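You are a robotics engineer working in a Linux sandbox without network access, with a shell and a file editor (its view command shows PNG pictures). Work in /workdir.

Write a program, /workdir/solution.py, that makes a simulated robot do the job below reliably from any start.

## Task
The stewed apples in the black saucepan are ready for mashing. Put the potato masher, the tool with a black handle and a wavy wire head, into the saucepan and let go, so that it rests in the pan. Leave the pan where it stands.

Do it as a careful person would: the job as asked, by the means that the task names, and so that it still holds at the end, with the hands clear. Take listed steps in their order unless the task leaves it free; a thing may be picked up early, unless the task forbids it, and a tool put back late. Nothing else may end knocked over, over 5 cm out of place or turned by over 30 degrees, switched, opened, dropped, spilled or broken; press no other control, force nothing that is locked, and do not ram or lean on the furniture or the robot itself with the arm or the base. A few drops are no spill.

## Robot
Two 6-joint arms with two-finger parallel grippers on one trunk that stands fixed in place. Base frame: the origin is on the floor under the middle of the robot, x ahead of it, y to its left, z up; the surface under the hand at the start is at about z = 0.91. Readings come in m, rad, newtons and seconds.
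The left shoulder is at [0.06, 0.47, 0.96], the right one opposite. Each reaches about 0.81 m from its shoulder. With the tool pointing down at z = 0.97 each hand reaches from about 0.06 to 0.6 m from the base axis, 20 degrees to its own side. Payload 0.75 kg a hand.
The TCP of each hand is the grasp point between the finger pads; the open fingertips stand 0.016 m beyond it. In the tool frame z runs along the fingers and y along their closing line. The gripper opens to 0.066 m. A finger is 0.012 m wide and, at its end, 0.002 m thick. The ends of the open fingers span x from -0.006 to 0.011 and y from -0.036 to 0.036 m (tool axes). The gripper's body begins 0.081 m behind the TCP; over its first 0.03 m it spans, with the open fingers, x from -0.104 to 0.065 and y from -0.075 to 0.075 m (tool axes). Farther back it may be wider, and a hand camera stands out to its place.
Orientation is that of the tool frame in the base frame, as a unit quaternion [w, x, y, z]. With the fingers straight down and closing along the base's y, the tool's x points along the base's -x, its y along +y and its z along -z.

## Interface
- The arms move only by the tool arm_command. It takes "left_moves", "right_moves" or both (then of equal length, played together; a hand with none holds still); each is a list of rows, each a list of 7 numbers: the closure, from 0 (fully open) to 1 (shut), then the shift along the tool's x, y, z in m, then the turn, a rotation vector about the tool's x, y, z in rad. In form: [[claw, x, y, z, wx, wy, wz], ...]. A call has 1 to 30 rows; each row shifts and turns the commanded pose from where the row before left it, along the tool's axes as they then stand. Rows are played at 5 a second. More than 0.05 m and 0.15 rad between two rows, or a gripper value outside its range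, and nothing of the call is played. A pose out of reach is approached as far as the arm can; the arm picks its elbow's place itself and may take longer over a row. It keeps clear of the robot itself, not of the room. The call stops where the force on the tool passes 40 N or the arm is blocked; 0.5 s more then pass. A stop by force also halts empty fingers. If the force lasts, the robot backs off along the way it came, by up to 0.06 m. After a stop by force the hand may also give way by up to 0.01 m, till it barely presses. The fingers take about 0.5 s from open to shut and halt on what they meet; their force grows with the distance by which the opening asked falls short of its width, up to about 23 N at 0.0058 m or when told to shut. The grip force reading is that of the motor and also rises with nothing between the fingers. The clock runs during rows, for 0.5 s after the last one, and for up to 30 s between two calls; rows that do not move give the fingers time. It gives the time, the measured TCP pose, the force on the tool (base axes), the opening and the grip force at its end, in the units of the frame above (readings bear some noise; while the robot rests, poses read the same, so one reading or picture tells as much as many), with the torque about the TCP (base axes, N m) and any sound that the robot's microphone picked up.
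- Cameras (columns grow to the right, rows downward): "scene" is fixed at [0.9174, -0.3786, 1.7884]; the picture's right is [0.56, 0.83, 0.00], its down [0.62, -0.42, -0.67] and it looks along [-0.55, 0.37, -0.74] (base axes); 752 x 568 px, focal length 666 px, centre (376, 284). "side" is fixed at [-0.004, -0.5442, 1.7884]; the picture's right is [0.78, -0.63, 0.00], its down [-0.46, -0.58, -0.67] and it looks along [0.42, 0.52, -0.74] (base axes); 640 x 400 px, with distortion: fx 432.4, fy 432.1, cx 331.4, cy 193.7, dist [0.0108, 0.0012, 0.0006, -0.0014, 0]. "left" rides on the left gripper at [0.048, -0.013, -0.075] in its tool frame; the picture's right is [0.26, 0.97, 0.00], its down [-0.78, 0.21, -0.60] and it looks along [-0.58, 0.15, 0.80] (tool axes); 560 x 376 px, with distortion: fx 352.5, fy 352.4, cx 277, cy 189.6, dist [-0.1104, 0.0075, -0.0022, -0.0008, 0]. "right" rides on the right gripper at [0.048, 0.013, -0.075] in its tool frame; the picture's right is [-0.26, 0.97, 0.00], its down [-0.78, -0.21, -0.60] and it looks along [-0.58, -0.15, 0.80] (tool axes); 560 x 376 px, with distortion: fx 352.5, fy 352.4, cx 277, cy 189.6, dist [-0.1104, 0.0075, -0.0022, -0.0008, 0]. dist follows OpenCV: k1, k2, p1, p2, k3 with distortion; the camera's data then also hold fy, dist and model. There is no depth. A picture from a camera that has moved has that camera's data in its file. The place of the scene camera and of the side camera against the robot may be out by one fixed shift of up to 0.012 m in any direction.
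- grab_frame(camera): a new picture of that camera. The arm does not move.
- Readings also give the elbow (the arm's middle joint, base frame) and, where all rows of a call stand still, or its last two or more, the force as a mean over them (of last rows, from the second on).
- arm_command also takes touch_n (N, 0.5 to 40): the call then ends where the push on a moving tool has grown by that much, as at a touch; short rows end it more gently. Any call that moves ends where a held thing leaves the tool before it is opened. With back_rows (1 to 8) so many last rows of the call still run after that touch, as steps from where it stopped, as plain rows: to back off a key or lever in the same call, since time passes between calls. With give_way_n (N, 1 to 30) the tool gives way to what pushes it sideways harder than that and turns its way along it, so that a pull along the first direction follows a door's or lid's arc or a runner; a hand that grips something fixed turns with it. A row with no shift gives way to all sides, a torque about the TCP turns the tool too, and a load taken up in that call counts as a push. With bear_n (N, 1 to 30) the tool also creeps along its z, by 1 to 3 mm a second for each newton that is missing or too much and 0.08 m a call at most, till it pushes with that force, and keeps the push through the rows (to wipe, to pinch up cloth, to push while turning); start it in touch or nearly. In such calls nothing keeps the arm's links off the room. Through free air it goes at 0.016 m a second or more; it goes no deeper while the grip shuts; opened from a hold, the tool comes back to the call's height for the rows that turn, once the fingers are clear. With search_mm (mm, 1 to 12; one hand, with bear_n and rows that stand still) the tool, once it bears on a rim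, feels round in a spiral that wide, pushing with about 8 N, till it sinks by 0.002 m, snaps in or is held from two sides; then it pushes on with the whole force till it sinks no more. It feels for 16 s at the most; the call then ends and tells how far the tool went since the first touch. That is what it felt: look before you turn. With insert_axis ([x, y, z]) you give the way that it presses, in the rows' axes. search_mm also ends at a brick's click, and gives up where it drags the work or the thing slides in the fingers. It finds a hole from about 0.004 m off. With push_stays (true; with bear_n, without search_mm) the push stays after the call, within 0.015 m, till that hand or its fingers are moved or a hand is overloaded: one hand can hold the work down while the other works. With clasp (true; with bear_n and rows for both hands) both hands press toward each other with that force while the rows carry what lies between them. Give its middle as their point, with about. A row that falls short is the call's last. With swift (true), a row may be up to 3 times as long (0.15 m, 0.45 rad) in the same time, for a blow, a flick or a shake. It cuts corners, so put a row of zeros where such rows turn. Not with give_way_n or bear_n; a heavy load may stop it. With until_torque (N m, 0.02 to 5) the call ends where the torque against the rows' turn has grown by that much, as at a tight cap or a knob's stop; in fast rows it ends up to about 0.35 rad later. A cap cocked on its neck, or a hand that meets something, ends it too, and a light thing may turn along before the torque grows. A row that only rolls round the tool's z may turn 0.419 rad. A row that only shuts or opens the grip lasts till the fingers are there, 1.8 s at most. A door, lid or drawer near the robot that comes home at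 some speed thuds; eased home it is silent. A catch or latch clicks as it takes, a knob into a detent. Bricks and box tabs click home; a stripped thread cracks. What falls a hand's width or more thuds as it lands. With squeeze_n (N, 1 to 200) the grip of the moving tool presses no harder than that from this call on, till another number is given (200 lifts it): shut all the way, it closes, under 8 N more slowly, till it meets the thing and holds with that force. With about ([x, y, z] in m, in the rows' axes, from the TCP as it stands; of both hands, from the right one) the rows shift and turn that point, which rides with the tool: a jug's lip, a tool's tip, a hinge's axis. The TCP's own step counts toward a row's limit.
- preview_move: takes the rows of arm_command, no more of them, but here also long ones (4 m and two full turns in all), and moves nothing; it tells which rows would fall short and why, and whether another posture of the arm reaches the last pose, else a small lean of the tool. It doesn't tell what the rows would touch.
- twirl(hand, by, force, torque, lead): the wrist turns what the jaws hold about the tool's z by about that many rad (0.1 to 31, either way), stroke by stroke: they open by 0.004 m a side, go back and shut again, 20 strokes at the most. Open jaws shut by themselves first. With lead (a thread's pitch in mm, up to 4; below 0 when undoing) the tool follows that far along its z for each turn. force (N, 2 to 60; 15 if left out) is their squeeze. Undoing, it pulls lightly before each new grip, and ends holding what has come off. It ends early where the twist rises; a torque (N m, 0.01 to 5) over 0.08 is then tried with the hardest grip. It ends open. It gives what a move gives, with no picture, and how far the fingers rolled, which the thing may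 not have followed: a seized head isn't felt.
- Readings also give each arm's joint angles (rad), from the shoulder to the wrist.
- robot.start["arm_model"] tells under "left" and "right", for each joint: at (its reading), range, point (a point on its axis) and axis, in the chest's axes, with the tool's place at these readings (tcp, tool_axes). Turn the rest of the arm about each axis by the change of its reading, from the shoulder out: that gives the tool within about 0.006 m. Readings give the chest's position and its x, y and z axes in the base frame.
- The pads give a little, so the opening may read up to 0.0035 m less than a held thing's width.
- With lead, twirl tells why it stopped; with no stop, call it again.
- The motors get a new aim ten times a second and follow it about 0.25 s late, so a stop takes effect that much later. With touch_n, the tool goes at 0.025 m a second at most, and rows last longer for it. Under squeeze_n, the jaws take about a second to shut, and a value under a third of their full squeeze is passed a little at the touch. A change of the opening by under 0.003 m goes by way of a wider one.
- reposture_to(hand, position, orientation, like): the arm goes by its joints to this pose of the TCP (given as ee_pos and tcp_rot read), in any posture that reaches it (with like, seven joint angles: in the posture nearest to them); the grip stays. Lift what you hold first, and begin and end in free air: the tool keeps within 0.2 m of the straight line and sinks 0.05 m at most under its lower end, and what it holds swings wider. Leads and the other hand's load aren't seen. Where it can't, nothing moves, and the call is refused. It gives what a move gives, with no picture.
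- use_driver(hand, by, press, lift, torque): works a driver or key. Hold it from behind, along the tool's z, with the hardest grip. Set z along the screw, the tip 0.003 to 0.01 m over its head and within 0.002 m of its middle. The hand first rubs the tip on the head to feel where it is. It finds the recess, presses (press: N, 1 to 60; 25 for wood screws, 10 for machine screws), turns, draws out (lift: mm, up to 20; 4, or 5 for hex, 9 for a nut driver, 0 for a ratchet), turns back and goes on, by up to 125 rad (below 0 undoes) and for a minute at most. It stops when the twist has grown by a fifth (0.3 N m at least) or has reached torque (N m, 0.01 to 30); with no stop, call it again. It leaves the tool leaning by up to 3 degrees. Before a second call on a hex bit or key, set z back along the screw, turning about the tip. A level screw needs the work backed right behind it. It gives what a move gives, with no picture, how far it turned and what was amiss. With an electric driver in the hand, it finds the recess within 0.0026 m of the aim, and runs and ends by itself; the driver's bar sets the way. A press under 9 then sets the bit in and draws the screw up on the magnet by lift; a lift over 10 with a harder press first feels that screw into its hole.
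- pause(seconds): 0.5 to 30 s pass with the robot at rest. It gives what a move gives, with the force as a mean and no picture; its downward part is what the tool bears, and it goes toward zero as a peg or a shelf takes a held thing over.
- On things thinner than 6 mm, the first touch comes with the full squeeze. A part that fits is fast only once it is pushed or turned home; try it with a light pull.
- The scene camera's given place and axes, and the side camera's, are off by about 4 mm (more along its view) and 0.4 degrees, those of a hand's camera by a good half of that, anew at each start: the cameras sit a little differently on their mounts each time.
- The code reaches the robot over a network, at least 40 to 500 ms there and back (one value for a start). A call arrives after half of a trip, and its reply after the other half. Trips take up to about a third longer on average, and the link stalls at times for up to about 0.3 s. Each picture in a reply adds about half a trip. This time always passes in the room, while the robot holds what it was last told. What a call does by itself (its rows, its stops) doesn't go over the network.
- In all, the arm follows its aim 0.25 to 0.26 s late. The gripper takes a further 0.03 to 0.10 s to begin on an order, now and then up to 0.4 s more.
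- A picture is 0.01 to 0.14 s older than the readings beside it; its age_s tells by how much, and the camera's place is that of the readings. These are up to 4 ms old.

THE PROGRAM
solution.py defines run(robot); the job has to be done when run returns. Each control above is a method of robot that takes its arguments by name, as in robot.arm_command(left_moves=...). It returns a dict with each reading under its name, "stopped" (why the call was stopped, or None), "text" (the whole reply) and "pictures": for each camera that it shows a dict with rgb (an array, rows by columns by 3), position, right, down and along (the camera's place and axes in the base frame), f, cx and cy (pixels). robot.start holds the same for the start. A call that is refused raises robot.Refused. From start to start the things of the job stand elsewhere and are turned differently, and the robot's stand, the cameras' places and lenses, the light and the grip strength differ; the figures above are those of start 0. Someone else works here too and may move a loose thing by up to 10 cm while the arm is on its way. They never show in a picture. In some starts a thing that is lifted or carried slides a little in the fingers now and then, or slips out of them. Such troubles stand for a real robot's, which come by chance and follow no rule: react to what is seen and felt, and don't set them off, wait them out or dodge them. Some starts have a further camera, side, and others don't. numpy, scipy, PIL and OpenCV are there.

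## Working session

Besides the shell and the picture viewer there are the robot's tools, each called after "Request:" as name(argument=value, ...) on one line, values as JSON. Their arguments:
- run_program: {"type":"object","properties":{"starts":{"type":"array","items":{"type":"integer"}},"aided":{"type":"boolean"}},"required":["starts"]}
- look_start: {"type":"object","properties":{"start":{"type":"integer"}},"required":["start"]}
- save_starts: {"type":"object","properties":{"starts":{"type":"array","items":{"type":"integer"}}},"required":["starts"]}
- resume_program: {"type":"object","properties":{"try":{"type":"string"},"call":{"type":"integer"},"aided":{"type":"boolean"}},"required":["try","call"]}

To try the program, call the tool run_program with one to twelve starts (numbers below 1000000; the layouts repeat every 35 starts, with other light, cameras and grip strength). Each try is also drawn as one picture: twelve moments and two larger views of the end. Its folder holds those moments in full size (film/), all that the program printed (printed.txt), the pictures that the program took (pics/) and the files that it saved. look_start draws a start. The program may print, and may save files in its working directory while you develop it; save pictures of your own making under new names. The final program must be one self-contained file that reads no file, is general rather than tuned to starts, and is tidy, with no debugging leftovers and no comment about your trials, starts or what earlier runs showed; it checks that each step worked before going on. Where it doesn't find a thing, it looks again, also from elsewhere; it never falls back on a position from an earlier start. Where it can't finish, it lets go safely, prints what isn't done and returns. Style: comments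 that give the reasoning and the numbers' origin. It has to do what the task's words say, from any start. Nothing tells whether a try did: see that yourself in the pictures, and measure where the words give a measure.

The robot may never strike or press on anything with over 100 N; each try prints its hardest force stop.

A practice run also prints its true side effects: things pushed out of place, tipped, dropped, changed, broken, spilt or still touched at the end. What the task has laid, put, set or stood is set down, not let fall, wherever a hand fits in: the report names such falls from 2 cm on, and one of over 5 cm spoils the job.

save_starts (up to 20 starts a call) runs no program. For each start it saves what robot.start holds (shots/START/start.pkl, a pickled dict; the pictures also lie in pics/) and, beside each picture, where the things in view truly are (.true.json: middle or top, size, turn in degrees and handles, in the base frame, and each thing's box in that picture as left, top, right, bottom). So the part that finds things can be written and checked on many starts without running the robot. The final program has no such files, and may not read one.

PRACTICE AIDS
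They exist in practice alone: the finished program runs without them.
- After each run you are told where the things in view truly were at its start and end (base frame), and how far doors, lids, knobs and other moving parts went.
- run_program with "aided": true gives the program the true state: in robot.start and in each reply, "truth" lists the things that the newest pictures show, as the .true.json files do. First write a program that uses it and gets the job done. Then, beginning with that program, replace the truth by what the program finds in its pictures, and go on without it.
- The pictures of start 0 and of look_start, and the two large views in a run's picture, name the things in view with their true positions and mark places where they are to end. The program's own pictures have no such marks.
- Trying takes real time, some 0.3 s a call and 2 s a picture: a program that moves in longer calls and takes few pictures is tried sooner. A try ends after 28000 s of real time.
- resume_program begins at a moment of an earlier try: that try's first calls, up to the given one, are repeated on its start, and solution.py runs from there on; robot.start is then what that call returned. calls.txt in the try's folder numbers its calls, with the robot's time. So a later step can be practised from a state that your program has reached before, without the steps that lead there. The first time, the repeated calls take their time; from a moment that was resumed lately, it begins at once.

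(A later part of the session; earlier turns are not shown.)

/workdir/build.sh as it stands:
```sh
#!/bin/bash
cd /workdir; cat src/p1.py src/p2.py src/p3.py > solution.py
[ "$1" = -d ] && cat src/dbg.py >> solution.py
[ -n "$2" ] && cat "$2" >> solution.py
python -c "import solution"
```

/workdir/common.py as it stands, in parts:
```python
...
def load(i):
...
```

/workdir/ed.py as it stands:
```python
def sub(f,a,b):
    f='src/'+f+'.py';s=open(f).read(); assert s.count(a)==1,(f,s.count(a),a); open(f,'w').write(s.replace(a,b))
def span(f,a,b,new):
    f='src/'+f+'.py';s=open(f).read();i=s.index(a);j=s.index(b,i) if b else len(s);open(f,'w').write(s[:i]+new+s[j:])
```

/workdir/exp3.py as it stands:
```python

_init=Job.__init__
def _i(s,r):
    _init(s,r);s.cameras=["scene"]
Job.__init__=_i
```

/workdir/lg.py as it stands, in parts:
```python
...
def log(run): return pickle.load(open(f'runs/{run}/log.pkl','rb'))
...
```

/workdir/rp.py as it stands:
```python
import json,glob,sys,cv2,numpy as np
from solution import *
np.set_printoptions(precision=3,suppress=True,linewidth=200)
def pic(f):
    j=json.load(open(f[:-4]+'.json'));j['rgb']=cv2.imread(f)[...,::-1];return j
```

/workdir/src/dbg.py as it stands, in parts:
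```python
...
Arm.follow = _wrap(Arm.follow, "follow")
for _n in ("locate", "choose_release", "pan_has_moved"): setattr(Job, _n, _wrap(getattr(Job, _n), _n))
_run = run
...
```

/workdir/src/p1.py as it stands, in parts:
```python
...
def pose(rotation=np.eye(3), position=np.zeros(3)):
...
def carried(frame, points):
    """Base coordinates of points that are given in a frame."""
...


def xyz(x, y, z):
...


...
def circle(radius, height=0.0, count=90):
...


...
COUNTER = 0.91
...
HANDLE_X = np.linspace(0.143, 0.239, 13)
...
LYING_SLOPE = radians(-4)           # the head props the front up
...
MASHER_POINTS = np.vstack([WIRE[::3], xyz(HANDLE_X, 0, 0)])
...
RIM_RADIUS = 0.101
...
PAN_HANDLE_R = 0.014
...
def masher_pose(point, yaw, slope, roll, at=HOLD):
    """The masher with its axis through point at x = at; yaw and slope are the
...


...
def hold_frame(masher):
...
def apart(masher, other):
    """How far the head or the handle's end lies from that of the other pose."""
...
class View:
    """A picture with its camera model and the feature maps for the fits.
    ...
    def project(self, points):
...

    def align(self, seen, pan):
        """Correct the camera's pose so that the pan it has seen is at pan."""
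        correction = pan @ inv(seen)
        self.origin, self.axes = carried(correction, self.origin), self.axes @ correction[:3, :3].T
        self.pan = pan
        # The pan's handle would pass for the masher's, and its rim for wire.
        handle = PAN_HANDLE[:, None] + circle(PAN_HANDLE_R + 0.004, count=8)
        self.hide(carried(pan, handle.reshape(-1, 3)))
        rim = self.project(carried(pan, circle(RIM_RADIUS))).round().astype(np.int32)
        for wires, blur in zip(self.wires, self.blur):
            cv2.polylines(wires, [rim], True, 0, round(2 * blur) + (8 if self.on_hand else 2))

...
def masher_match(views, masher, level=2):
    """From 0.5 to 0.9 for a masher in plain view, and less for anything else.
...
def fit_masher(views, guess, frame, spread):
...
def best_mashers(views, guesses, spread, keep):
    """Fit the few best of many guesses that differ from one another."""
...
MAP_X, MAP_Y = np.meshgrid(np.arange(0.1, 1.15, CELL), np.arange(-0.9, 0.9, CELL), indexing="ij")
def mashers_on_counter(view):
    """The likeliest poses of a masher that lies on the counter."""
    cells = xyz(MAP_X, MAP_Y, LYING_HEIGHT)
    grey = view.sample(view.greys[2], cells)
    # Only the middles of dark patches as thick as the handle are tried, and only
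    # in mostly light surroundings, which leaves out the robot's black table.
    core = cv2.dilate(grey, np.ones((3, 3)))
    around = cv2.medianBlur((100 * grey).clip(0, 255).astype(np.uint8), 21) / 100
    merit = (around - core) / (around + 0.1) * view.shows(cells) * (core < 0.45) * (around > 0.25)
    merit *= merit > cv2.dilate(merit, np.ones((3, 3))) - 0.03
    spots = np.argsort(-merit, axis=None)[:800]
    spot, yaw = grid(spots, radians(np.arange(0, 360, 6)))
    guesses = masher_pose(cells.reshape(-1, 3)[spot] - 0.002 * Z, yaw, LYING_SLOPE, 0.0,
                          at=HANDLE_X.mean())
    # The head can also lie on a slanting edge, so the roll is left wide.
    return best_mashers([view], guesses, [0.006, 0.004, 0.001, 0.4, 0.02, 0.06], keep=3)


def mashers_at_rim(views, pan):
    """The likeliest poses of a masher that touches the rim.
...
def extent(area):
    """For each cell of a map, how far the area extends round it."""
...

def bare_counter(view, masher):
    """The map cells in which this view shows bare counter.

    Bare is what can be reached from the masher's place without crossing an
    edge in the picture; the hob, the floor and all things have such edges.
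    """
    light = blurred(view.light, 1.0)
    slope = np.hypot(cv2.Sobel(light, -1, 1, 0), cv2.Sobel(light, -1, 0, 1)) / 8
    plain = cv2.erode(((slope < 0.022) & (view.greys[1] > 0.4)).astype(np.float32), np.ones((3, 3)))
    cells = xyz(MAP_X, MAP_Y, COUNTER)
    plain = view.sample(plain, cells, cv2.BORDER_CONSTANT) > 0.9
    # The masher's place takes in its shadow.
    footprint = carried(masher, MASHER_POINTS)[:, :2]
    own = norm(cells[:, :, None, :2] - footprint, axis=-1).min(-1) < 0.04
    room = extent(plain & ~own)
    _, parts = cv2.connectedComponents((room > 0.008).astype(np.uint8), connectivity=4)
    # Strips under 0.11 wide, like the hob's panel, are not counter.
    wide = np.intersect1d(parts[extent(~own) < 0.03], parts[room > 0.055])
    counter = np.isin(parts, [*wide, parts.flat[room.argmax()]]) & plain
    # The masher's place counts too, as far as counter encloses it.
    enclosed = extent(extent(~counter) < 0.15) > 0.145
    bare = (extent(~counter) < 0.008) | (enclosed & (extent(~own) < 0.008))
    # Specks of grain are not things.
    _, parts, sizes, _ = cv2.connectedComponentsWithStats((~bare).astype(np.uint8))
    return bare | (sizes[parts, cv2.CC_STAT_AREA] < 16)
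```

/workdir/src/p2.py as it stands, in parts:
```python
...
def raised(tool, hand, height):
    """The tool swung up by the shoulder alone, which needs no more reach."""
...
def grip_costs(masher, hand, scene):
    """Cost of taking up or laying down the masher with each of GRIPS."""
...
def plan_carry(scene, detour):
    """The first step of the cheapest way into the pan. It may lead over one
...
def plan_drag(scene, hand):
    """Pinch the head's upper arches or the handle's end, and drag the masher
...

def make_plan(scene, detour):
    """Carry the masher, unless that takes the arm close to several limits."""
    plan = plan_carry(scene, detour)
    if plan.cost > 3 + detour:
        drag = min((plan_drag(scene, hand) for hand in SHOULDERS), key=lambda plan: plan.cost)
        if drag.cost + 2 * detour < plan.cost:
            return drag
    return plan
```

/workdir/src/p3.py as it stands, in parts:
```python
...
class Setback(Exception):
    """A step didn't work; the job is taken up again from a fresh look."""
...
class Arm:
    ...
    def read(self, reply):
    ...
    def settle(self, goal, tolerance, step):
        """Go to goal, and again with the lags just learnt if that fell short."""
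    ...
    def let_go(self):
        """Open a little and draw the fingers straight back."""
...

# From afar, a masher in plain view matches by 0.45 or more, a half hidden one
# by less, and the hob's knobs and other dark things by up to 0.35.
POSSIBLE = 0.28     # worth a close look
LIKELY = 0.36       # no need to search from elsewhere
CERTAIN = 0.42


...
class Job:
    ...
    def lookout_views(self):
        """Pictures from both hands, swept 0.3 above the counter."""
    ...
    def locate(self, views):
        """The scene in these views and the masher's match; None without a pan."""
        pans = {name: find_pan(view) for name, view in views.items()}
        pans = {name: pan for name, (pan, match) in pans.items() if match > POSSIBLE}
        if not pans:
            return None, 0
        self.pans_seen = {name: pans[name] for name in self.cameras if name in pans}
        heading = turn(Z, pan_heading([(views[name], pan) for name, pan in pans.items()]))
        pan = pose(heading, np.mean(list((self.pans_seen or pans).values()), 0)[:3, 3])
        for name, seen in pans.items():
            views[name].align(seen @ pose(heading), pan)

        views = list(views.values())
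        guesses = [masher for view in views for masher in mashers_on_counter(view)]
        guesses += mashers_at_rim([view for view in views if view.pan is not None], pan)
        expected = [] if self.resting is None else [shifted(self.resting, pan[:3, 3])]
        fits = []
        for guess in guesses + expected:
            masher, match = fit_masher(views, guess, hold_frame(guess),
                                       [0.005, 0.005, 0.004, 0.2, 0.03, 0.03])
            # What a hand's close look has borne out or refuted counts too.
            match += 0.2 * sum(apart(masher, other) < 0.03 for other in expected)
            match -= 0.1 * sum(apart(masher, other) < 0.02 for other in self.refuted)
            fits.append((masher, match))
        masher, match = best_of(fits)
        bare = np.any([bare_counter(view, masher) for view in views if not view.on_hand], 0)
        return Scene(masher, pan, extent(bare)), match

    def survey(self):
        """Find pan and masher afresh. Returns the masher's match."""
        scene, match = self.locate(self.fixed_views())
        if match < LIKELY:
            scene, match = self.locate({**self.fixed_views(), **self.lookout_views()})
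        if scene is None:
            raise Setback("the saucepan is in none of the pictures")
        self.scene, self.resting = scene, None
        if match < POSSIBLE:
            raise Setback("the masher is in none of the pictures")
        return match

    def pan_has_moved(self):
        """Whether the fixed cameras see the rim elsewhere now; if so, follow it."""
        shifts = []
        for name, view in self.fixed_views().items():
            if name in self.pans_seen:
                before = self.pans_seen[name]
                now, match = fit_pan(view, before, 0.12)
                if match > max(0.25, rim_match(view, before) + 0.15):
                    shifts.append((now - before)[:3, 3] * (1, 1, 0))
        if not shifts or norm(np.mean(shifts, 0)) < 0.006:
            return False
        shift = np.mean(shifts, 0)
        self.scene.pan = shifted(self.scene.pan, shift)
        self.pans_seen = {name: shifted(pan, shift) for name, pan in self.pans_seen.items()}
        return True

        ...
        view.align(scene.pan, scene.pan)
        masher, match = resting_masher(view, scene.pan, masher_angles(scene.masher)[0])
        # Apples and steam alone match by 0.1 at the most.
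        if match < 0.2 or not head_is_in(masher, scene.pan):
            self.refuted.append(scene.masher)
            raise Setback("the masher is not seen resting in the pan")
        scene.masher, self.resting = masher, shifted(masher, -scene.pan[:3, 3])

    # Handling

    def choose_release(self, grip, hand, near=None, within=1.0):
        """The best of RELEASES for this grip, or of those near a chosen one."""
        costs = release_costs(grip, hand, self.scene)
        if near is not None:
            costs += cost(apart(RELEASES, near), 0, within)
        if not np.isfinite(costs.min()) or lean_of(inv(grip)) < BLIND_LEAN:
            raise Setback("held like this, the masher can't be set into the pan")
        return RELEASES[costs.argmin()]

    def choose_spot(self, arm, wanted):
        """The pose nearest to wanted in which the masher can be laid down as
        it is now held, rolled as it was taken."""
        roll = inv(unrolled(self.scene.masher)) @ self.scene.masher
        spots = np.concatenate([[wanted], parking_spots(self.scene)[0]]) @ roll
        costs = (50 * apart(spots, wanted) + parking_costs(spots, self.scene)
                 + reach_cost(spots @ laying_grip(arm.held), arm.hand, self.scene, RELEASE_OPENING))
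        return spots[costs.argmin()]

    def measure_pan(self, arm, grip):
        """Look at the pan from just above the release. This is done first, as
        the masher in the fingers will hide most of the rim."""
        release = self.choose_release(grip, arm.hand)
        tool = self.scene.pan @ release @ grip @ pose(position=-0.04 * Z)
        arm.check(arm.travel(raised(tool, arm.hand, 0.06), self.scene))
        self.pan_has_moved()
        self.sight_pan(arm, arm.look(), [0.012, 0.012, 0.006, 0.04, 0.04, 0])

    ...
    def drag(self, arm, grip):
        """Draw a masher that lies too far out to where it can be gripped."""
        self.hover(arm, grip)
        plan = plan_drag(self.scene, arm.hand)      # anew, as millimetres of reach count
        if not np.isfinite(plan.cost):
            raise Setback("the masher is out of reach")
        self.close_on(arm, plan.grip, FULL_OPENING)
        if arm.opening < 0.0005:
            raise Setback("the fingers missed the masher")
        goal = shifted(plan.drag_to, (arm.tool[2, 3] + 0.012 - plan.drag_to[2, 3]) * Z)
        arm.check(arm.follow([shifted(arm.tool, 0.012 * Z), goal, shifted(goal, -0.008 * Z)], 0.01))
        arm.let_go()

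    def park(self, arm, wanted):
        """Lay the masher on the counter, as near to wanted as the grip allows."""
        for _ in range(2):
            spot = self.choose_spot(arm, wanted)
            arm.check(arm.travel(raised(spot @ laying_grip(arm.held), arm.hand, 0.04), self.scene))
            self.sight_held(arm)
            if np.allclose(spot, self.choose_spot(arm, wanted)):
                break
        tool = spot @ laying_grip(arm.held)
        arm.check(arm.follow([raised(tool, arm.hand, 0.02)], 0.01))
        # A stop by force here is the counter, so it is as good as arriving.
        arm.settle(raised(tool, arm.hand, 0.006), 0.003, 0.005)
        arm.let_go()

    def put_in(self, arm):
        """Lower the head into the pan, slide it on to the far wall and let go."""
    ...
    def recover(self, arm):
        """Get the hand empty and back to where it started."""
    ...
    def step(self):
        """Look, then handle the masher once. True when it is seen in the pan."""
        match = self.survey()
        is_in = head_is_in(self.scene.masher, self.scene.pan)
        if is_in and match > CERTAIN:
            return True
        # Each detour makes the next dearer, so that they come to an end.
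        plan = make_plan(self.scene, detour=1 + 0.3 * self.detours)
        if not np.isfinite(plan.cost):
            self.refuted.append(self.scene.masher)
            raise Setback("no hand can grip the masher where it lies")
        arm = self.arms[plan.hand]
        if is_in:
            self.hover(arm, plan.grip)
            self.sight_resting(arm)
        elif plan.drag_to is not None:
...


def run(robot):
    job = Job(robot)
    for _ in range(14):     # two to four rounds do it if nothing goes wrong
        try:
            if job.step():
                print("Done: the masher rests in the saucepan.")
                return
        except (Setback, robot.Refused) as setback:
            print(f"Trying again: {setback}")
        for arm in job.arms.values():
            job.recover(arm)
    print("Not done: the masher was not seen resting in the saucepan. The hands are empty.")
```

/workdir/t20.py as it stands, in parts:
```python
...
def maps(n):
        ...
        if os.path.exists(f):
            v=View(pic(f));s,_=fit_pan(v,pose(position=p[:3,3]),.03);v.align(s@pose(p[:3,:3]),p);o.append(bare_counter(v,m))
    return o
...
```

View /workdir/v/z.png

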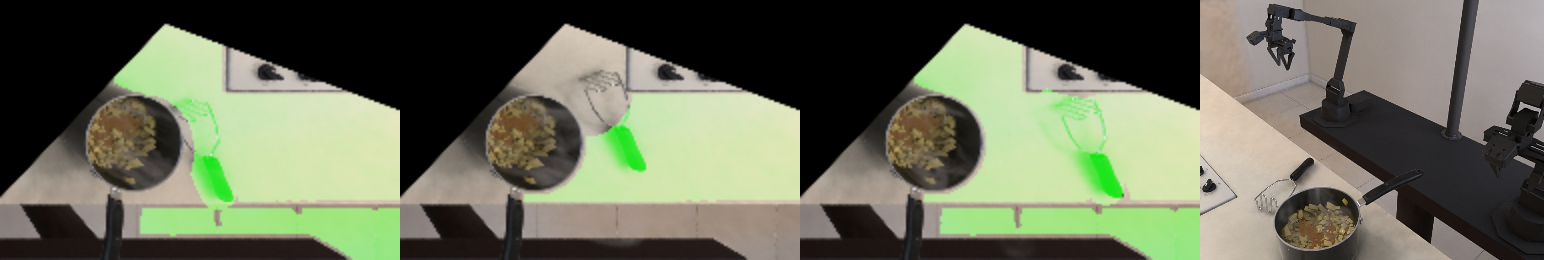

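```bash
cd /workdir; export OMP_NUM_THREADS=1; python - <<'E'
from ed import *
sub('p1','def bare_counter(view, masher):','def bare_counter(view, masher, pan):')
sub('p1','''    # Strips under 0.11 wide, like the hob's panel, are not counter.
''','''    # Strips under 0.11 wide, like the hob's panel, are not counter. Nor is what
    # ends short of the pan: that is the floor.
    room *= MAP_X > pan[0, 3] - RIM_RADIUS / 2
''')
s=open('src/p2.py').read();i=s.index('\n\ndef make_plan');open('src/p2.py','w').write(s[:i])
sub('p3','bare_counter(view, masher) for','bare_counter(view, masher, pan) for')
sub('p3','''    def pan_has_moved(self):''','''    def map_counter(self):
        """Add the bare counter that the hands see, less 0.02 for their error."""
        scene = self.scene
        seen = [extent(bare_counter(view, scene.masher, scene.pan)) > 0.02
                for view in self.lookout_views().values()]
        scene.bare = extent(np.any([scene.bare > 0, *seen], 0))

    def pan_has_moved(self):''')
sub('p3','''    # Handling

''','''    # Handling

    def make_plan(self):
        """Carry the masher, unless that comes close to several limits. Each
        detour makes the next dearer, so that they come to an end."""
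        detour, bearable = 1 + 0.3 * self.detours, 4 + self.detours
        plan = plan_carry(self.scene, detour)
        gripping = min(grip_costs(self.scene.masher, hand, self.scene).min() for hand in self.arms)
        if plan.cost > 3 + detour and gripping < 1:     # what it lacks is room to park
            self.map_counter()
            plan = plan_carry(self.scene, detour)
        if plan.cost > bearable:
            drag = min((plan_drag(self.scene, hand) for hand in self.arms), key=lambda p: p.cost)
            if drag.cost + 2 * detour < plan.cost:
                return drag
        if not np.isfinite(plan.cost):
            self.refuted.append(self.scene.masher)
            raise Setback("no hand can move the masher from where it lies")
        return plan

''')
sub('p3','''        # Each detour makes the next dearer, so that they come to an end.
        plan = make_plan(self.scene, detour=1 + 0.3 * self.detours)
        if not np.isfinite(plan.cost):
            self.refuted.append(self.scene.masher)
            raise Setback("no hand can grip the masher where it lies")
''','''        plan = self.make_plan()
''')
s=open('src/dbg.py').read().replace('("locate", "choose_release"','("locate", "make_plan", "choose_release"');open('src/dbg.py','w').write(s)
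E
./build.sh; sed -i 's/bare_counter(v,m)/bare_counter(v,m,p)/' t20.py; python t20.py; python - <<'E'
from rp import *
import pickle
top=cv2.resize(cv2.imread('v/z.png'),None,fx=.8,fy=.8,interpolation=cv2.INTER_AREA);ims=[]
R=pickle.load(open('scenes.pkl','rb'))
for n in (56,62,68):
    L=pickle.load(open(f'runs/020_start{n}/log.pkl','rb'));m,p=R[n%35][:2]
    P=[e for e in L if e['kind']=='grab_frame' and 'lookout' in e['where']][:6];tot=0
    for e in P:
        h=e['args']['camera'];prev=[x for x in L if x.get('n')==e['n']-1][0]['reply'];w,x,y,z=prev[h+'_tcp_rot']
        v=View(e['reply']['pictures'][h],pose(Rotation.from_quat([x,y,z,w]).as_matrix(),prev[h+'_ee_pos']),.066,False)
        tot=tot+(extent(bare_counter(v,m,p))>.02)
    c=L[0]['reply']['pictures']['scene'];im=cv2.remap(c['rgb'][...,::-1].copy(),View(c).project(xyz(MAP_X,MAP_Y,COUNTER)),None,1);im[tot>0,1]=230
    ims.append(cv2.resize(im[:180][::-1,::-1].copy(),(480,240)))
cv2.imwrite('v/z.png',np.vstack([top,np.hstack(ims)]))
E
```

```text
106 0
```

View /workdir/v/z.png

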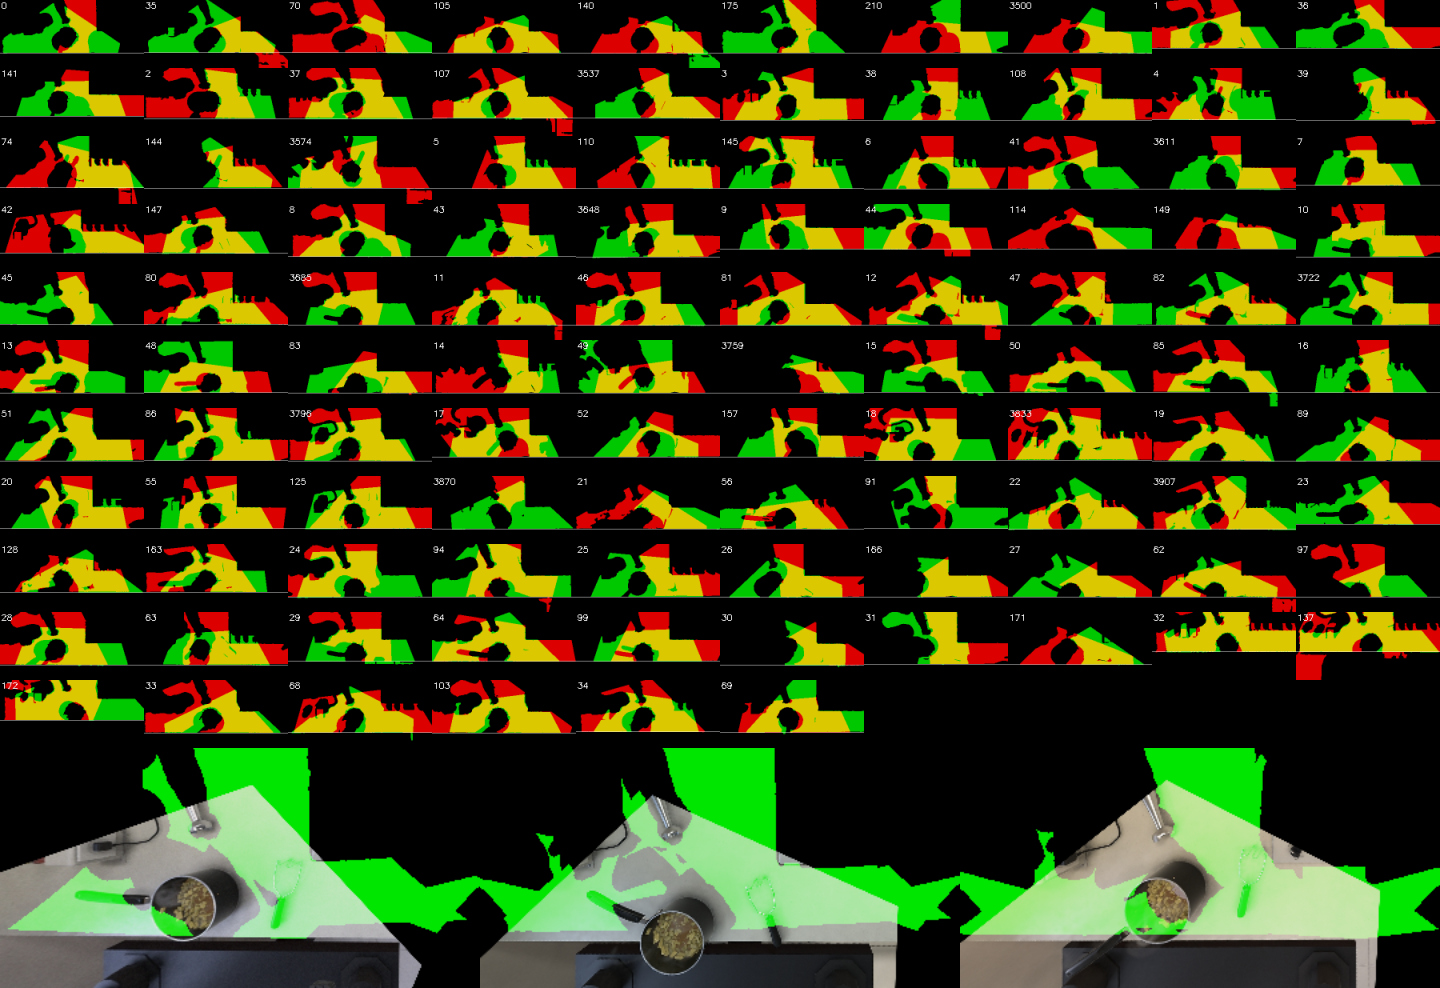

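```bash
cd /workdir; ./build.sh -d exp3.py
```

```text
(no output)
```

Request:
run_program(starts=[149,114,184,74,3907], aided=true)

```text
start 149: the program ran to its end; ended at 173 s after 87 calls; force stops 0; side effects: none; picture: runs/025_start149/film.png
truly, at the start (base frame, m): potato masher middle [0.52, -0.107, 0.939], turned 115.0 degrees; saucepan middle [0.503, 0.15, 0.981], turned -84.0 degrees
truly, at the end (base frame, m): potato masher middle [0.587, 0.18, 1.018], turned 4.0 degrees; saucepan middle [0.503, 0.15, 0.981], turned -84.0 degrees
truly, parts that move: front right burner knob turns from 0 (shut) to 245 (open) degrees: 230 at the start, 230 to 230 on the way, 230 at the end; back right burner knob turns from 0 (shut) to 245 (open) degrees: 0 at the start, 0 to 0 on the way, 0 at the end; blender rotor turns from 0 (shut) to 360 (open) degrees: 0 at the start, 0 to 0 on the way, 0 at the end
Done: the masher rests in the saucepan.

start 114: the program ran to its end; ended at 870 s after 320 calls; force stops 0; side effects: none; picture: runs/025_start114/film.png
truly, at the start (base frame, m): potato masher middle [0.52, -0.107, 0.939], turned 115.0 degrees; saucepan middle [0.503, 0.15, 0.981], turned -84.0 degrees
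truly, at the end (base frame, m): potato masher middle [0.589, 0.18, 1.018], turned -10.0 degrees; saucepan middle [0.503, 0.15, 0.981], turned -84.0 degrees
truly, parts that move: front right burner knob turns from 0 (shut) to 245 (open) degrees: 230 at the start, 230 to 230 on the way, 230 at the end; back right burner knob turns from 0 (shut) to 245 (open) degrees: 0 at the start, 0 to 0 on the way, 0 at the end; blender rotor turns from 0 (shut) to 360 (open) degrees: 0 at the start, 0 to 0 on the way, 0 at the end; pantry cupboard left door turns from 0 (shut) to 100 (open) degrees: 0 at the start, 0 to 0 on the way, 0 at the end
Trying again: the masher slipped out of the fingers
Trying again: the masher is not where it was seen
Trying again: the fingers missed the masher
Trying again: the masher is not where it was seen
Trying again: the masher is not where it was seen
Trying again: the fingers missed the masher
Trying again: the masher is not where it was seen
Trying again: the masher is not where it was seen
Trying again: the fingers missed the masher
Trying again: held like this, the masher can't be set into the pan
Trying again: the masher slipped out of the fingers
Not done: the masher was not seen resting in the saucepan. The hands are empty.

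start 184: the program ran to its end; ended at 163 s after 70 calls; force stops 0; side effects: none; picture: runs/025_start184/film.png
truly, at the start (base frame, m): potato masher middle [0.52, -0.107, 0.939], turned 115.0 degrees; saucepan middle [0.503, 0.15, 0.981], turned -84.0 degrees
truly, at the end (base frame, m): potato masher middle [0.587, 0.18, 1.017], turned 9.0 degrees; saucepan middle [0.503, 0.15, 0.981], turned -84.0 degrees
truly, parts that move: front right burner knob turns from 0 (shut) to 245 (open) degrees: 230 at the start, 230 to 230 on the way, 230 at the end; back right burner knob turns from 0 (shut) to 245 (open) degrees: 0 at the start, 0 to 0 on the way, 0 at the end; blender rotor turns from 0 (shut) to 360 (open) degrees: 0 at the start, 0 to 0 on the way, 0 at the end
Done: the masher rests in the saucepan.

start 74: the program ran to its end; ended at 131 s after 62 calls; force stops 0; side effects: none; picture: runs/025_start74/film.png
truly, at the start (base frame, m): potato masher middle [0.565, -0.127, 0.939], turned -114.0 degrees; saucepan middle [0.59, 0.1, 0.981], turned 90.0 degrees; blender plug middle [0.63, 0.447, 0.978], turned 0.0 degrees; lid middle [0.6, 0.68, 1.002], turned 90.0 degrees; back right burner knob middle [0.617, -0.415, 0.926], turned to 0.0 degrees (shut 0.0, open 245.0); honey jar middle [0.6, 0.68, 0.958], turned 90.0 degrees; front right burner knob middle [0.617, -0.315, 0.926], turned to 230.0 degrees (shut 0.0, open 245.0)
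truly, at the end (base frame, m): potato masher middle [0.476, 0.134, 1.016], turned 38.0 degrees; saucepan middle [0.59, 0.1, 0.981], turned 90.0 degrees; blender plug middle [0.63, 0.447, 0.978], turned 0.0 degrees; lid middle [0.6, 0.68, 1.002], turned 90.0 degrees; back right burner knob middle [0.617, -0.415, 0.926], turned to 0.0 degrees (shut 0.0, open 245.0); honey jar middle [0.6, 0.68, 0.958], turned 90.0 degrees; front right burner knob middle [0.617, -0.315, 0.926], turned to 230.0 degrees (shut 0.0, open 245.0)
truly, parts that move: back right burner knob turns from 0 (shut) to 245 (open) degrees: 0 at the start, 0 to 0 on the way, 0 at the end; front right burner knob turns from 0 (shut) to 245 (open) degrees: 230 at the start, 230 to 230 on the way, 230 at the end; blender rotor turns from 0 (shut) to 360 (open) degrees: 0 at the start, 0 to 0 on the way, 0 at the end
Done: the masher rests in the saucepan.

start 3907: the program ran to its end; ended at 122 s after 57 calls; force stops 0; side effects: none; picture: runs/025_start3907/film.png
truly, at the start (base frame, m): potato masher middle [0.572, -0.135, 0.939], turned 67.0 degrees; saucepan middle [0.408, 0.142, 0.981], turned -83.0 degrees; lid middle [0.6, 0.63, 1.002], turned 90.0 degrees; blender plug middle [0.63, 0.397, 0.978], turned 0.0 degrees; back right burner knob middle [0.617, -0.465, 0.926], turned to 0.0 degrees (shut 0.0, open 245.0); honey jar middle [0.6, 0.63, 0.958], turned 90.0 degrees; front right burner knob middle [0.617, -0.365, 0.926], turned to 230.0 degrees (shut 0.0, open 245.0)
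truly, at the end (base frame, m): potato masher middle [0.494, 0.173, 1.017], turned 7.0 degrees; saucepan middle [0.408, 0.142, 0.981], turned -83.0 degrees; lid middle [0.6, 0.63, 1.002], turned 90.0 degrees; blender plug middle [0.63, 0.397, 0.978], turned 0.0 degrees; honey jar middle [0.6, 0.63, 0.958], turned 90.0 degrees; back right burner knob middle [0.617, -0.465, 0.926], turned to 0.0 degrees (shut 0.0, open 245.0); front right burner knob middle [0.617, -0.365, 0.926], turned to 230.0 degrees (shut 0.0, open 245.0)
truly, parts that move: back right burner knob turns from 0 (shut) to 245 (open) degrees: 0 at the start, 0 to 0 on the way, 0 at the end; front right burner knob turns from 0 (shut) to 245 (open) degrees: 230 at the start, 230 to 230 on the way, 230 at the end; blender rotor turns from 0 (shut) to 360 (open) degrees: 0 at the start, 0 to 0 on the way, 0 at the end
Done: the masher rests in the saucepan.
```

```bash
cd /workdir; export OMP_NUM_THREADS=1; python ev.py 025_ 2>&1 | grep -v -E "locate| rim " | cut -c1-130
```

```text
== 025_start114
  15 plan 1.28 right (-10 0 1)  drag
  40 plan 3.63 right (-26 -8 1) park [475 -50] 105 
  58 plan 1.21 left (30 -8 1)  
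  70 put_in/travel/follow/track/play row 1 (left hand): the held thing left the tool; the commanded p of 24 [-10.  10.  -1.] [ 0.8
  103 plan 2.75 left (-10 0 -1) park [475 425] -90 
  107 plan 3.29 right (21 -56 -1)  drag
  132 plan 3.97 left (14 -16 1)  
  156 plan 0.77 left (22 0 1)  
  163 plan 3.41 right (17 -61 -1)  drag
  188 plan 2.78 left (22 16 1)  
  212 plan 4.52 left (14 -16 1)  
  221 plan 3.20 right (17 -61 -1)  drag
  247 plan 1.56 left (30 -8 1)  
  274 plan 0.93 left (22 -8 1)  
  286 put_in/travel/follow/track/play row 9 (left hand): the held thing left the tool; the commanded p of 18 [ 4. -4.  8.] [ 0.77 
  290 plan 0.72 left (22 0 1)  
== 025_start149
  15 plan 2.23 right (-10 0 1)  drag
  41 plan 3.31 right (-18 -8 1) park [475 -50] 105 
  60 plan 1.00 left (30 -8 1)  
== 025_start184
  15 plan 1.25 right (-10 0 1)  drag
  26 plan 3.28 right (-18 0 1) park [450 -75] 105 
  42 plan 0.94 left (30 -8 1)  
== 025_start3907
  15 plan 1.26 right (22 0 -1) park [ 375 -100] 105 
  31 plan 0.77 left (30 0 1)  
== 025_start74
  15 plan 1.55 right (-42 0 -1) park [ 375 -100] 120 
  35 plan 0.51 left (30 0 1)  
```

```bash
cd /workdir; export OMP_NUM_THREADS=1; python ev.py 025_start114 2>&1 | grep -E "locate" | cut -c1-80 | paste - -; python - <<'E'
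from rp import *
import pickle
L=pickle.load(open('runs/025_start114/log.pkl','rb'))
G=[e for e in L if e['kind']=='grab_frame' and 70<e['n']<116]
print([(e['n'],e['args']['camera'],e['where'].split('/')[-2]) for e in G if 'lookout' not in e['where']])
P=[G[0]]+[e for e in G if 'lookout' not in e['where'] and e['args']['camera']=='right'][:2]
cv2.imwrite('v/z.png',np.hstack([cv2.resize(e['reply']['pictures'][e['args']['camera']]['rgb'][...,::-1],(500,360)) for e in P]))
E
```

```text
  1 locate 0.48 [ 520 -110  940] [-154   -5    0] err [ 0 -3  1]	  26 locate 0.50 [ 519 -268  939] [-153   -4    0] err [ 1 -3  0]
  58 locate 0.63 [482 -84 938] [103  -4  -3] err [ 1 -2 -1]	  74 locate 0.30 [522  16 997] [-109  -34  -33] err [24 99 57]
  89 locate 0.40 [403 385 937] [-14  -6 -27] err [-95 468  -3]	  107 locate 0.41 [ 524   36 1019] [ 70  37 -30] err [ 26 119  79]
  117 locate 0.29 [ 721 -350  949] [90 -4 25] err [ 223 -267    9]	  132 locate 0.32 [408 379 939] [-18  -4 -27] err [-90 462  -1]
  141 locate 0.30 [522  14 996] [-110  -35  -36] err [24 97 56]	  156 locate 0.40 [456 356 938] [138  -7  25] err [-42 439  -2]
  163 locate 0.38 [ 522   33 1017] [ 69  36 -32] err [ 24 116  77]	  173 locate 0.32 [525  17 997] [-110  -34  -51] err [ 27 100  57]
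  188 locate 0.35 [395 381 939] [ -4  -8 -33] err [-103  464   -1]	  197 locate 0.33 [524  14 997] [-110  -35  -48] err [26 97 57]
  212 locate 0.31 [408 370 942] [-18  -5 -27] err [-90 453   2]	  221 locate 0.38 [ 524   36 1019] [ 69  36 -31] err [ 26 119  79]
  232 locate 0.34 [525  18 998] [-110  -35  -49] err [ 27 101  58]	  247 locate 0.53 [500 -80 942] [103  -5  40] err [2 3 2]
  274 locate 0.59 [418  11 938] [97 -3  0] err [ 1 -2 -1]	  290 locate 0.60 [423 -40 937] [92 -3  2] err [ 1 -3 -2]
[(74, 'scene', 'survey'), (75, 'scene', 'survey'), (105, 'left', 'sight_masher'), (107, 'scene', 'survey'), (109, 'right', 'sight_masher'), (111, 'right', 'sight_masher')]
```

View /workdir/v/z.png

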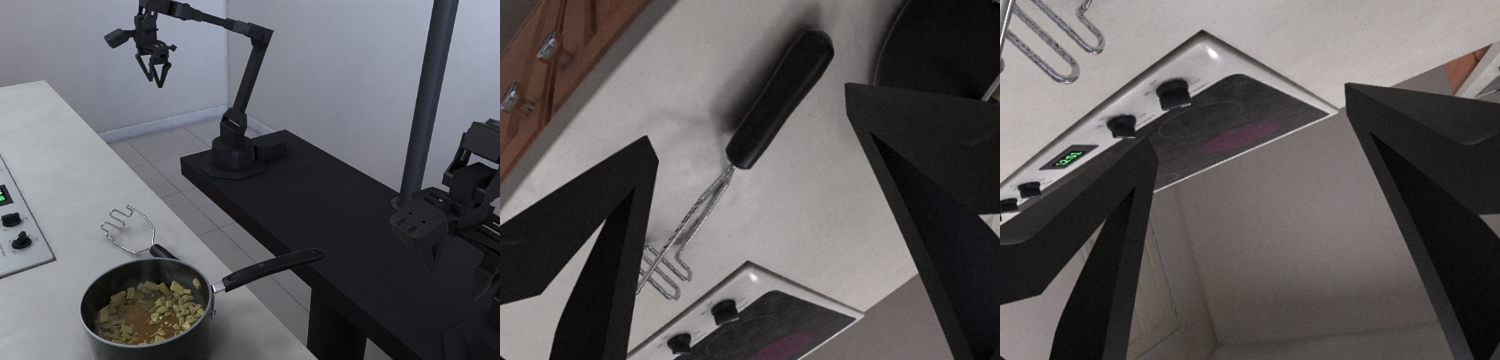

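```bash
cd /workdir; export OMP_NUM_THREADS=1; cat > t23.py <<'E'
from rp import *
import pickle
def views_at(L,lo,hi):
    V={};P={}
    for e in L:
        if e['kind']=='grab_frame' and lo<=e['n']<=hi:
            h=e['args']['camera'];c=e['reply']['pictures'][h]
            if h in('scene','side'): V[h]=View(c);P[h]=c;continue
            prev=[x for x in L if x.get('n')==e['n']-1][0]['reply'];w,x,y,z=prev[h+'_tcp_rot']
            V[h,e['n']]=View(c,pose(Rotation.from_quat([x,y,z,w]).as_matrix(),prev[h+'_ee_pos']),.066,False);P[h,e['n']]=c
    return V,P
if __name__=='__main__':
    L=pickle.load(open('runs/025_start114/log.pkl','rb'))
    V,P=views_at(L,75,89)
    class R: pass
    r=R();r.start=L[0]['reply'];j=Job(r);j.cameras=['scene'];S,m=j.locate(V);print(m,carried(S.masher,.125*X))
    T=masher_pose(np.array([.498,-.083,.942]),radians(103),radians(-5),radians(40),.125);ims=[]
    for k,v in V.items():
        f,mm=fit_masher([v],T,hold_frame(T),[.015,.015,.004,.4,.03,.06]);g=mashers_on_counter(v)
        print(k,v.pan is not None,'true fit %.2f'%mm,(carried(f,.125*X)-carried(T,.125*X)),'guesses',[(round(float(apart(x,T)),2),round(float(masher_match([v],x)),2)) for x in g],'chosen %.2f'%masher_match([v],S.masher))
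        im=P[k]['rgb'][...,::-1].copy()
        for M,c in((f,(0,255,0)),(S.masher,(0,0,255))):
            for q in v.project(carried(M,MASHER_POINTS)): cv2.circle(im,tuple(int(a) for a in q),2,c,-1)
        if k!='scene': ims.append(cv2.resize(im,(400,268)))
    cv2.imwrite('v/z.png',np.vstack([np.hstack(ims[:3]),np.hstack(ims[3:6])]))
E
python t23.py
```

```text
0.3980611264705658 [0.402 0.382 0.931]
scene True true fit 0.53 [-0.001  0.004 -0.003] guesses [(0.35, 0.23), (0.41, 0.18), (0.49, 0.28)] chosen -0.00
('right', 77) False true fit 0.06 [-0.02  -0.004 -0.001] guesses [(0.76, 0.11), (0.77, 0.09), (0.64, 0.03)] chosen 0.00
('right', 79) False true fit 0.17 [-0.019 -0.006 -0.003] guesses [(0.64, 0.13), (0.66, 0.16), (0.64, 0.18)] chosen 0.00
('right', 81) False true fit 0.24 [-0.01  -0.001 -0.004] guesses [(0.66, 0.53), (0.68, 0.41), (0.66, 0.46)] chosen 0.57
('left', 84) False true fit 0.00 [-0.  0.  0.] guesses [(1.24, 0.26), (1.24, 0.24), (1.24, 0.21)] chosen -0.01
('left', 86) True true fit 0.00 [0.001 0.003 0.   ] guesses [(0.79, 0.34), (0.8, 0.33), (0.78, 0.15)] chosen -0.01
('left', 88) False true fit 0.52 [-0.003  0.004 -0.004] guesses [(0.41, 0.24), (0.48, 0.19), (0.42, 0.23)] chosen -0.00
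```

View /workdir/v/z.png

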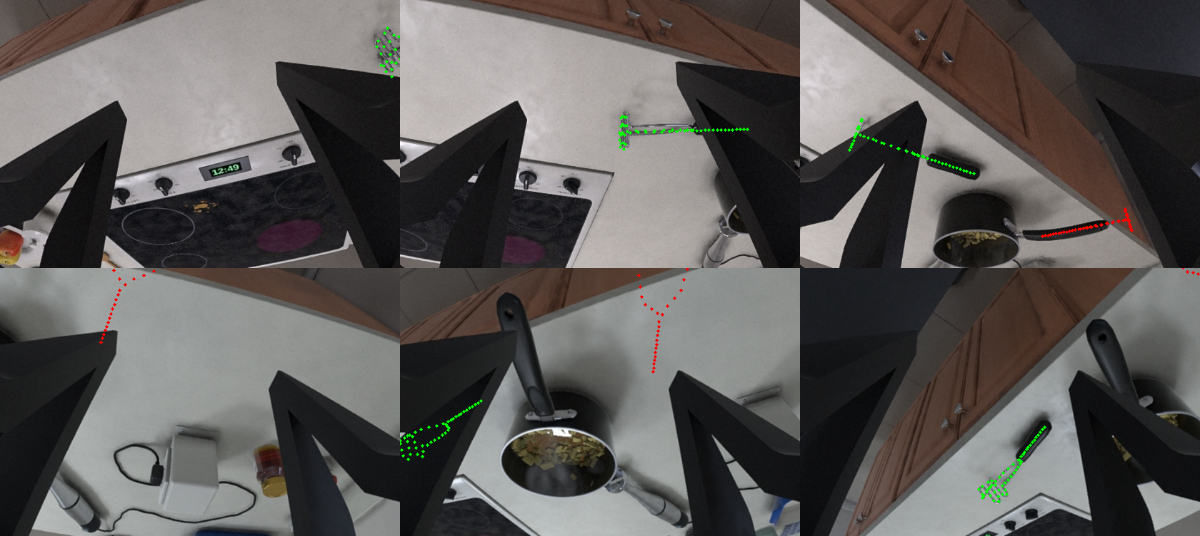

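```bash
cd /workdir; export OMP_NUM_THREADS=1; python - <<'E'
from ed import *
sub('p1','''    guesses = masher_pose(cells.reshape(-1, 3)[spot] - 0.002 * Z, yaw, LYING_SLOPE, 0.0,
                          at=HANDLE_X.mean())
    # The head can also lie on a slanting edge, so the roll is left wide.
    return best_mashers([view], guesses, [0.006, 0.004, 0.001, 0.4, 0.02, 0.06], keep=3)
''','''    points = cells.reshape(-1, 3)[spot] - 0.002 * Z
    flat = masher_pose(points, yaw, LYING_SLOPE, 0.0, at=HANDLE_X.mean())
    # The head can also lie on a slanting edge, and the pan can hide all of the
    # handle but its front.
    random = np.random.default_rng(0)
    others = masher_pose(points, yaw, LYING_SLOPE, random.choice(radians([-45, 0, 45]), len(yaw)),
                         at=random.uniform(HANDLE_X[0], HANDLE_X.mean(), (len(yaw), 1)))
    return best_mashers([view], np.concatenate([flat, others]),
                        [0.006, 0.004, 0.001, 0.4, 0.02, 0.06], keep=4)
''')
sub('p1','''    def align(self, seen, pan):
        """Correct the camera's pose so that the pan it has seen is at pan."""
''','''    def align(self, seen, pan, error=0.004):
        """Correct the camera's pose so that the pan it has seen is at pan, to
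        within error."""
''')
sub('p1','circle(PAN_HANDLE_R + 0.004, count=8)','circle(PAN_HANDLE_R + error, count=8)')
sub('p3','''        for name, seen in pans.items():
            views[name].align(seen @ pose(heading), pan)

        views = list(views.values())
        guesses = [masher for view in views for masher in mashers_on_counter(view)]
        guesses += mashers_at_rim([view for view in views if view.pan is not None], pan)
''','''        for name, view in views.items():
            if name in pans:
                view.align(pans[name] @ pose(heading), pan)
            else:
                view.align(pan, pan, error=0.025)

        guesses = mashers_at_rim([views[name] for name in pans], pan)
        views = list(views.values())
        guesses += [masher for view in views for masher in mashers_on_counter(view)]
''')
sub('p3','''        if arm.opening < 0.0005:
''','''        if arm.opening < 0.0005:
            self.refuted.append(self.scene.masher)
''')
s=open('src/p3.py').read();i=s.index('def run(robot):')
open('src/p3.py','w').write(s[:i]+'''def run(robot):
    job, done = Job(robot), False
    for _ in range(16):     # two to four rounds do it if nothing goes wrong
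        try:
            if done := job.step():
                break
        except (Setback, robot.Refused) as setback:
            print(f"Trying again: {setback}")
        for arm in job.arms.values():
            job.recover(arm)
    if done or job.resting is not None:
        print("Done: the masher rests in the saucepan.")
    else:
        print("Not done: the masher was not seen resting in the saucepan. The hands are empty.")
''')
E
./build.sh; time python t23.py; cat > t24.py <<'E'
# replay every first-pass survey of logged runs, scene camera only
from t23 import *
import time
def job(d):
    L=pickle.load(open(d+'/log.pkl','rb'));out=[]
    class R: pass
    r=R();r.start=L[0]['reply']
    for e in L:
        if e['kind']=='grab_frame' and e['where'].endswith('survey/fixed_views') and e['args']['camera']=='scene' and (e['n']<110):
            T=[t for t in e['reply'].get('truth',[]) if 'masher' in t.get('name','')]
            if not T: continue
            c=np.array([v for k,v in T[0].items() if k in('middle','centre','center')][0])
            j=Job(r);j.cameras=['scene'];t=time.process_time();S,m=j.locate({'scene':View(e['reply']['pictures']['scene'])})
            out.append((d[5:],e['n'],round(m,2),round(float(norm(carried(S.masher,.125*X)-c)),3) if S else 9,round(c[2],2),round(time.process_time()-t,1)))
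    return out
if __name__=='__main__':
    from multiprocessing import Pool
    O=sum(Pool(2).map(job,sorted(glob.glob('runs/02[345]_*')),1),[])
    print(len(O),np.mean([o[5] for o in O]),np.median([o[2] for o in O]))
    for o in O:
        if o[2]<.42 or o[3]>.025: print(*o)
E
python - <<'E'
import pickle
L=pickle.load(open('/workdir/runs/025_start114/log.pkl','rb'));print(str([e for e in L if e['kind']=='grab_frame'][0]['reply'].get('truth'))[:200])
E
```

```text
0.4917352795600891 [ 0.496 -0.083  0.936]
scene True true fit 0.53 [-0.001  0.004 -0.003] guesses [(0.02, 0.54), (0.47, 0.26), (0.47, 0.29), (0.38, 0.32)] chosen 0.51
('right', 77) True true fit 0.06 [-0.02  -0.004 -0.001] guesses [(0.78, 0.07), (0.77, 0.14), (0.78, 0.12), (0.48, 0.04)] chosen 0.02
('right', 79) True true fit 0.17 [-0.019 -0.006 -0.003] guesses [(0.65, 0.11), (0.65, 0.12), (0.61, 0.16), (0.63, 0.13)] chosen 0.06
('right', 81) True true fit 0.24 [-0.01  -0.001 -0.004] guesses [(0.45, 0.38), (0.51, 0.23), (0.36, 0.16), (0.41, 0.33)] chosen 0.06
('left', 84) True true fit 0.00 [-0.  0.  0.] guesses [(0.83, 0.26), (0.78, 0.21), (0.86, 0.24), (1.24, 0.26)] chosen 0.00
('left', 86) True true fit 0.00 [0.001 0.003 0.   ] guesses [(0.77, 0.3), (0.78, 0.29), (0.7, 0.3), (0.74, 0.26)] chosen 0.00
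('left', 88) True true fit 0.52 [-0.003  0.004 -0.004] guesses [(0.03, 0.37), (0.01, 0.44), (0.03, 0.3), (0.48, 0.19)] chosen 0.44
[{'name': 'potato masher', 'centre': [0.52, -0.107, 0.939], 'size': [0.092, 0.255, 0.065], 'yaw': 115.0, 'tilt': 1, 'foot_top_z': [0.905, 0.974]}, {'name': 'saucepan', 'centre': [0.503, 0.15, 0.981], 
real	2m50.749s
user	2m44.371s
sys	0m7.325s
```

```bash
cd /workdir; export OMP_NUM_THREADS=1; time python t24.py
```

```text
103 10.423300970873788 0.6
023_start110 34 0.46 0.461 0.94 9.3
023_start128 1 0.77 0.03 0.94 9.2
023_start128 15 0.75 0.033 0.94 9.0
023_start128 29 0.75 0.036 0.94 9.1
023_start128 47 0.57 0.029 0.94 9.1
023_start128 66 0.63 0.029 0.94 9.1
023_start128 99 0.39 0.181 1.02 9.2
023_start3611 32 0.35 0.01 1.01 10.3
023_start3648 30 0.59 0.099 1.01 10.2
023_start3833 31 0.4 0.533 0.94 11.1
023_start3833 62 0.35 0.011 1.02 9.7
024_start163 73 0.29 0.008 1.02 10.8
024_start171 1 0.6 0.032 0.94 11.3
024_start171 17 0.43 0.031 0.94 11.6
024_start172 89 0.64 0.031 0.94 11.9
025_start114 107 0.41 0.146 0.94 11.7
025_start184 70 0.54 0.084 1.02 11.2
025_start3907 1 0.56 0.031 0.94 10.7
025_start3907 31 0.61 0.037 0.94 9.8
025_start74 62 0.29 0.012 1.02 10.1
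real	9m9.776s
user	17m15.108s
sys	0m39.606s
```

```bash
cd /workdir; export OMP_NUM_THREADS=1; python - <<'E'
from ed import *
sub('p3','''# From afar, a masher in plain view matches by 0.45 or more, a half hidden one
# by less, and the hob's knobs and other dark things by up to 0.35.
POSSIBLE = 0.28     # worth a close look
LIKELY = 0.36       # no need to search from elsewhere
CERTAIN = 0.42
''','''# From afar, a masher in plain view matches by 0.5 or more. A half hidden one
# may match by only 0.3 or 0.4, as the hob's knobs and other dark things can.
POSSIBLE = 0.28     # worth a close look
CLEAR = 0.47        # no need to look from elsewhere
''')
sub('p3','match < LIKELY','match < CLEAR');sub('p3','match > CERTAIN','match >= CLEAR')
sub('p3','''        expected = [] if''','''        if self.scene is not None:      # it may still be near where it was just seen or laid
            last = self.scene.masher
            guesses += best_mashers(views, last[None], [0.012, 0.012, 0.003, 0.4, 0.02, 0.08], 1)
        expected = [] if''')
sub('p3','''        arm.settle(raised(tool, arm.hand, 0.006), 0.003, 0.005)
        arm.let_go()
''','''        arm.settle(raised(tool, arm.hand, 0.006), 0.003, 0.005)
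        arm.let_go()
        self.scene.masher = spot
''')
E
./build.sh -d exp3.py; awk 'length>100{print FNR": "length}' src/p?.py
```

```text
(no output)
```

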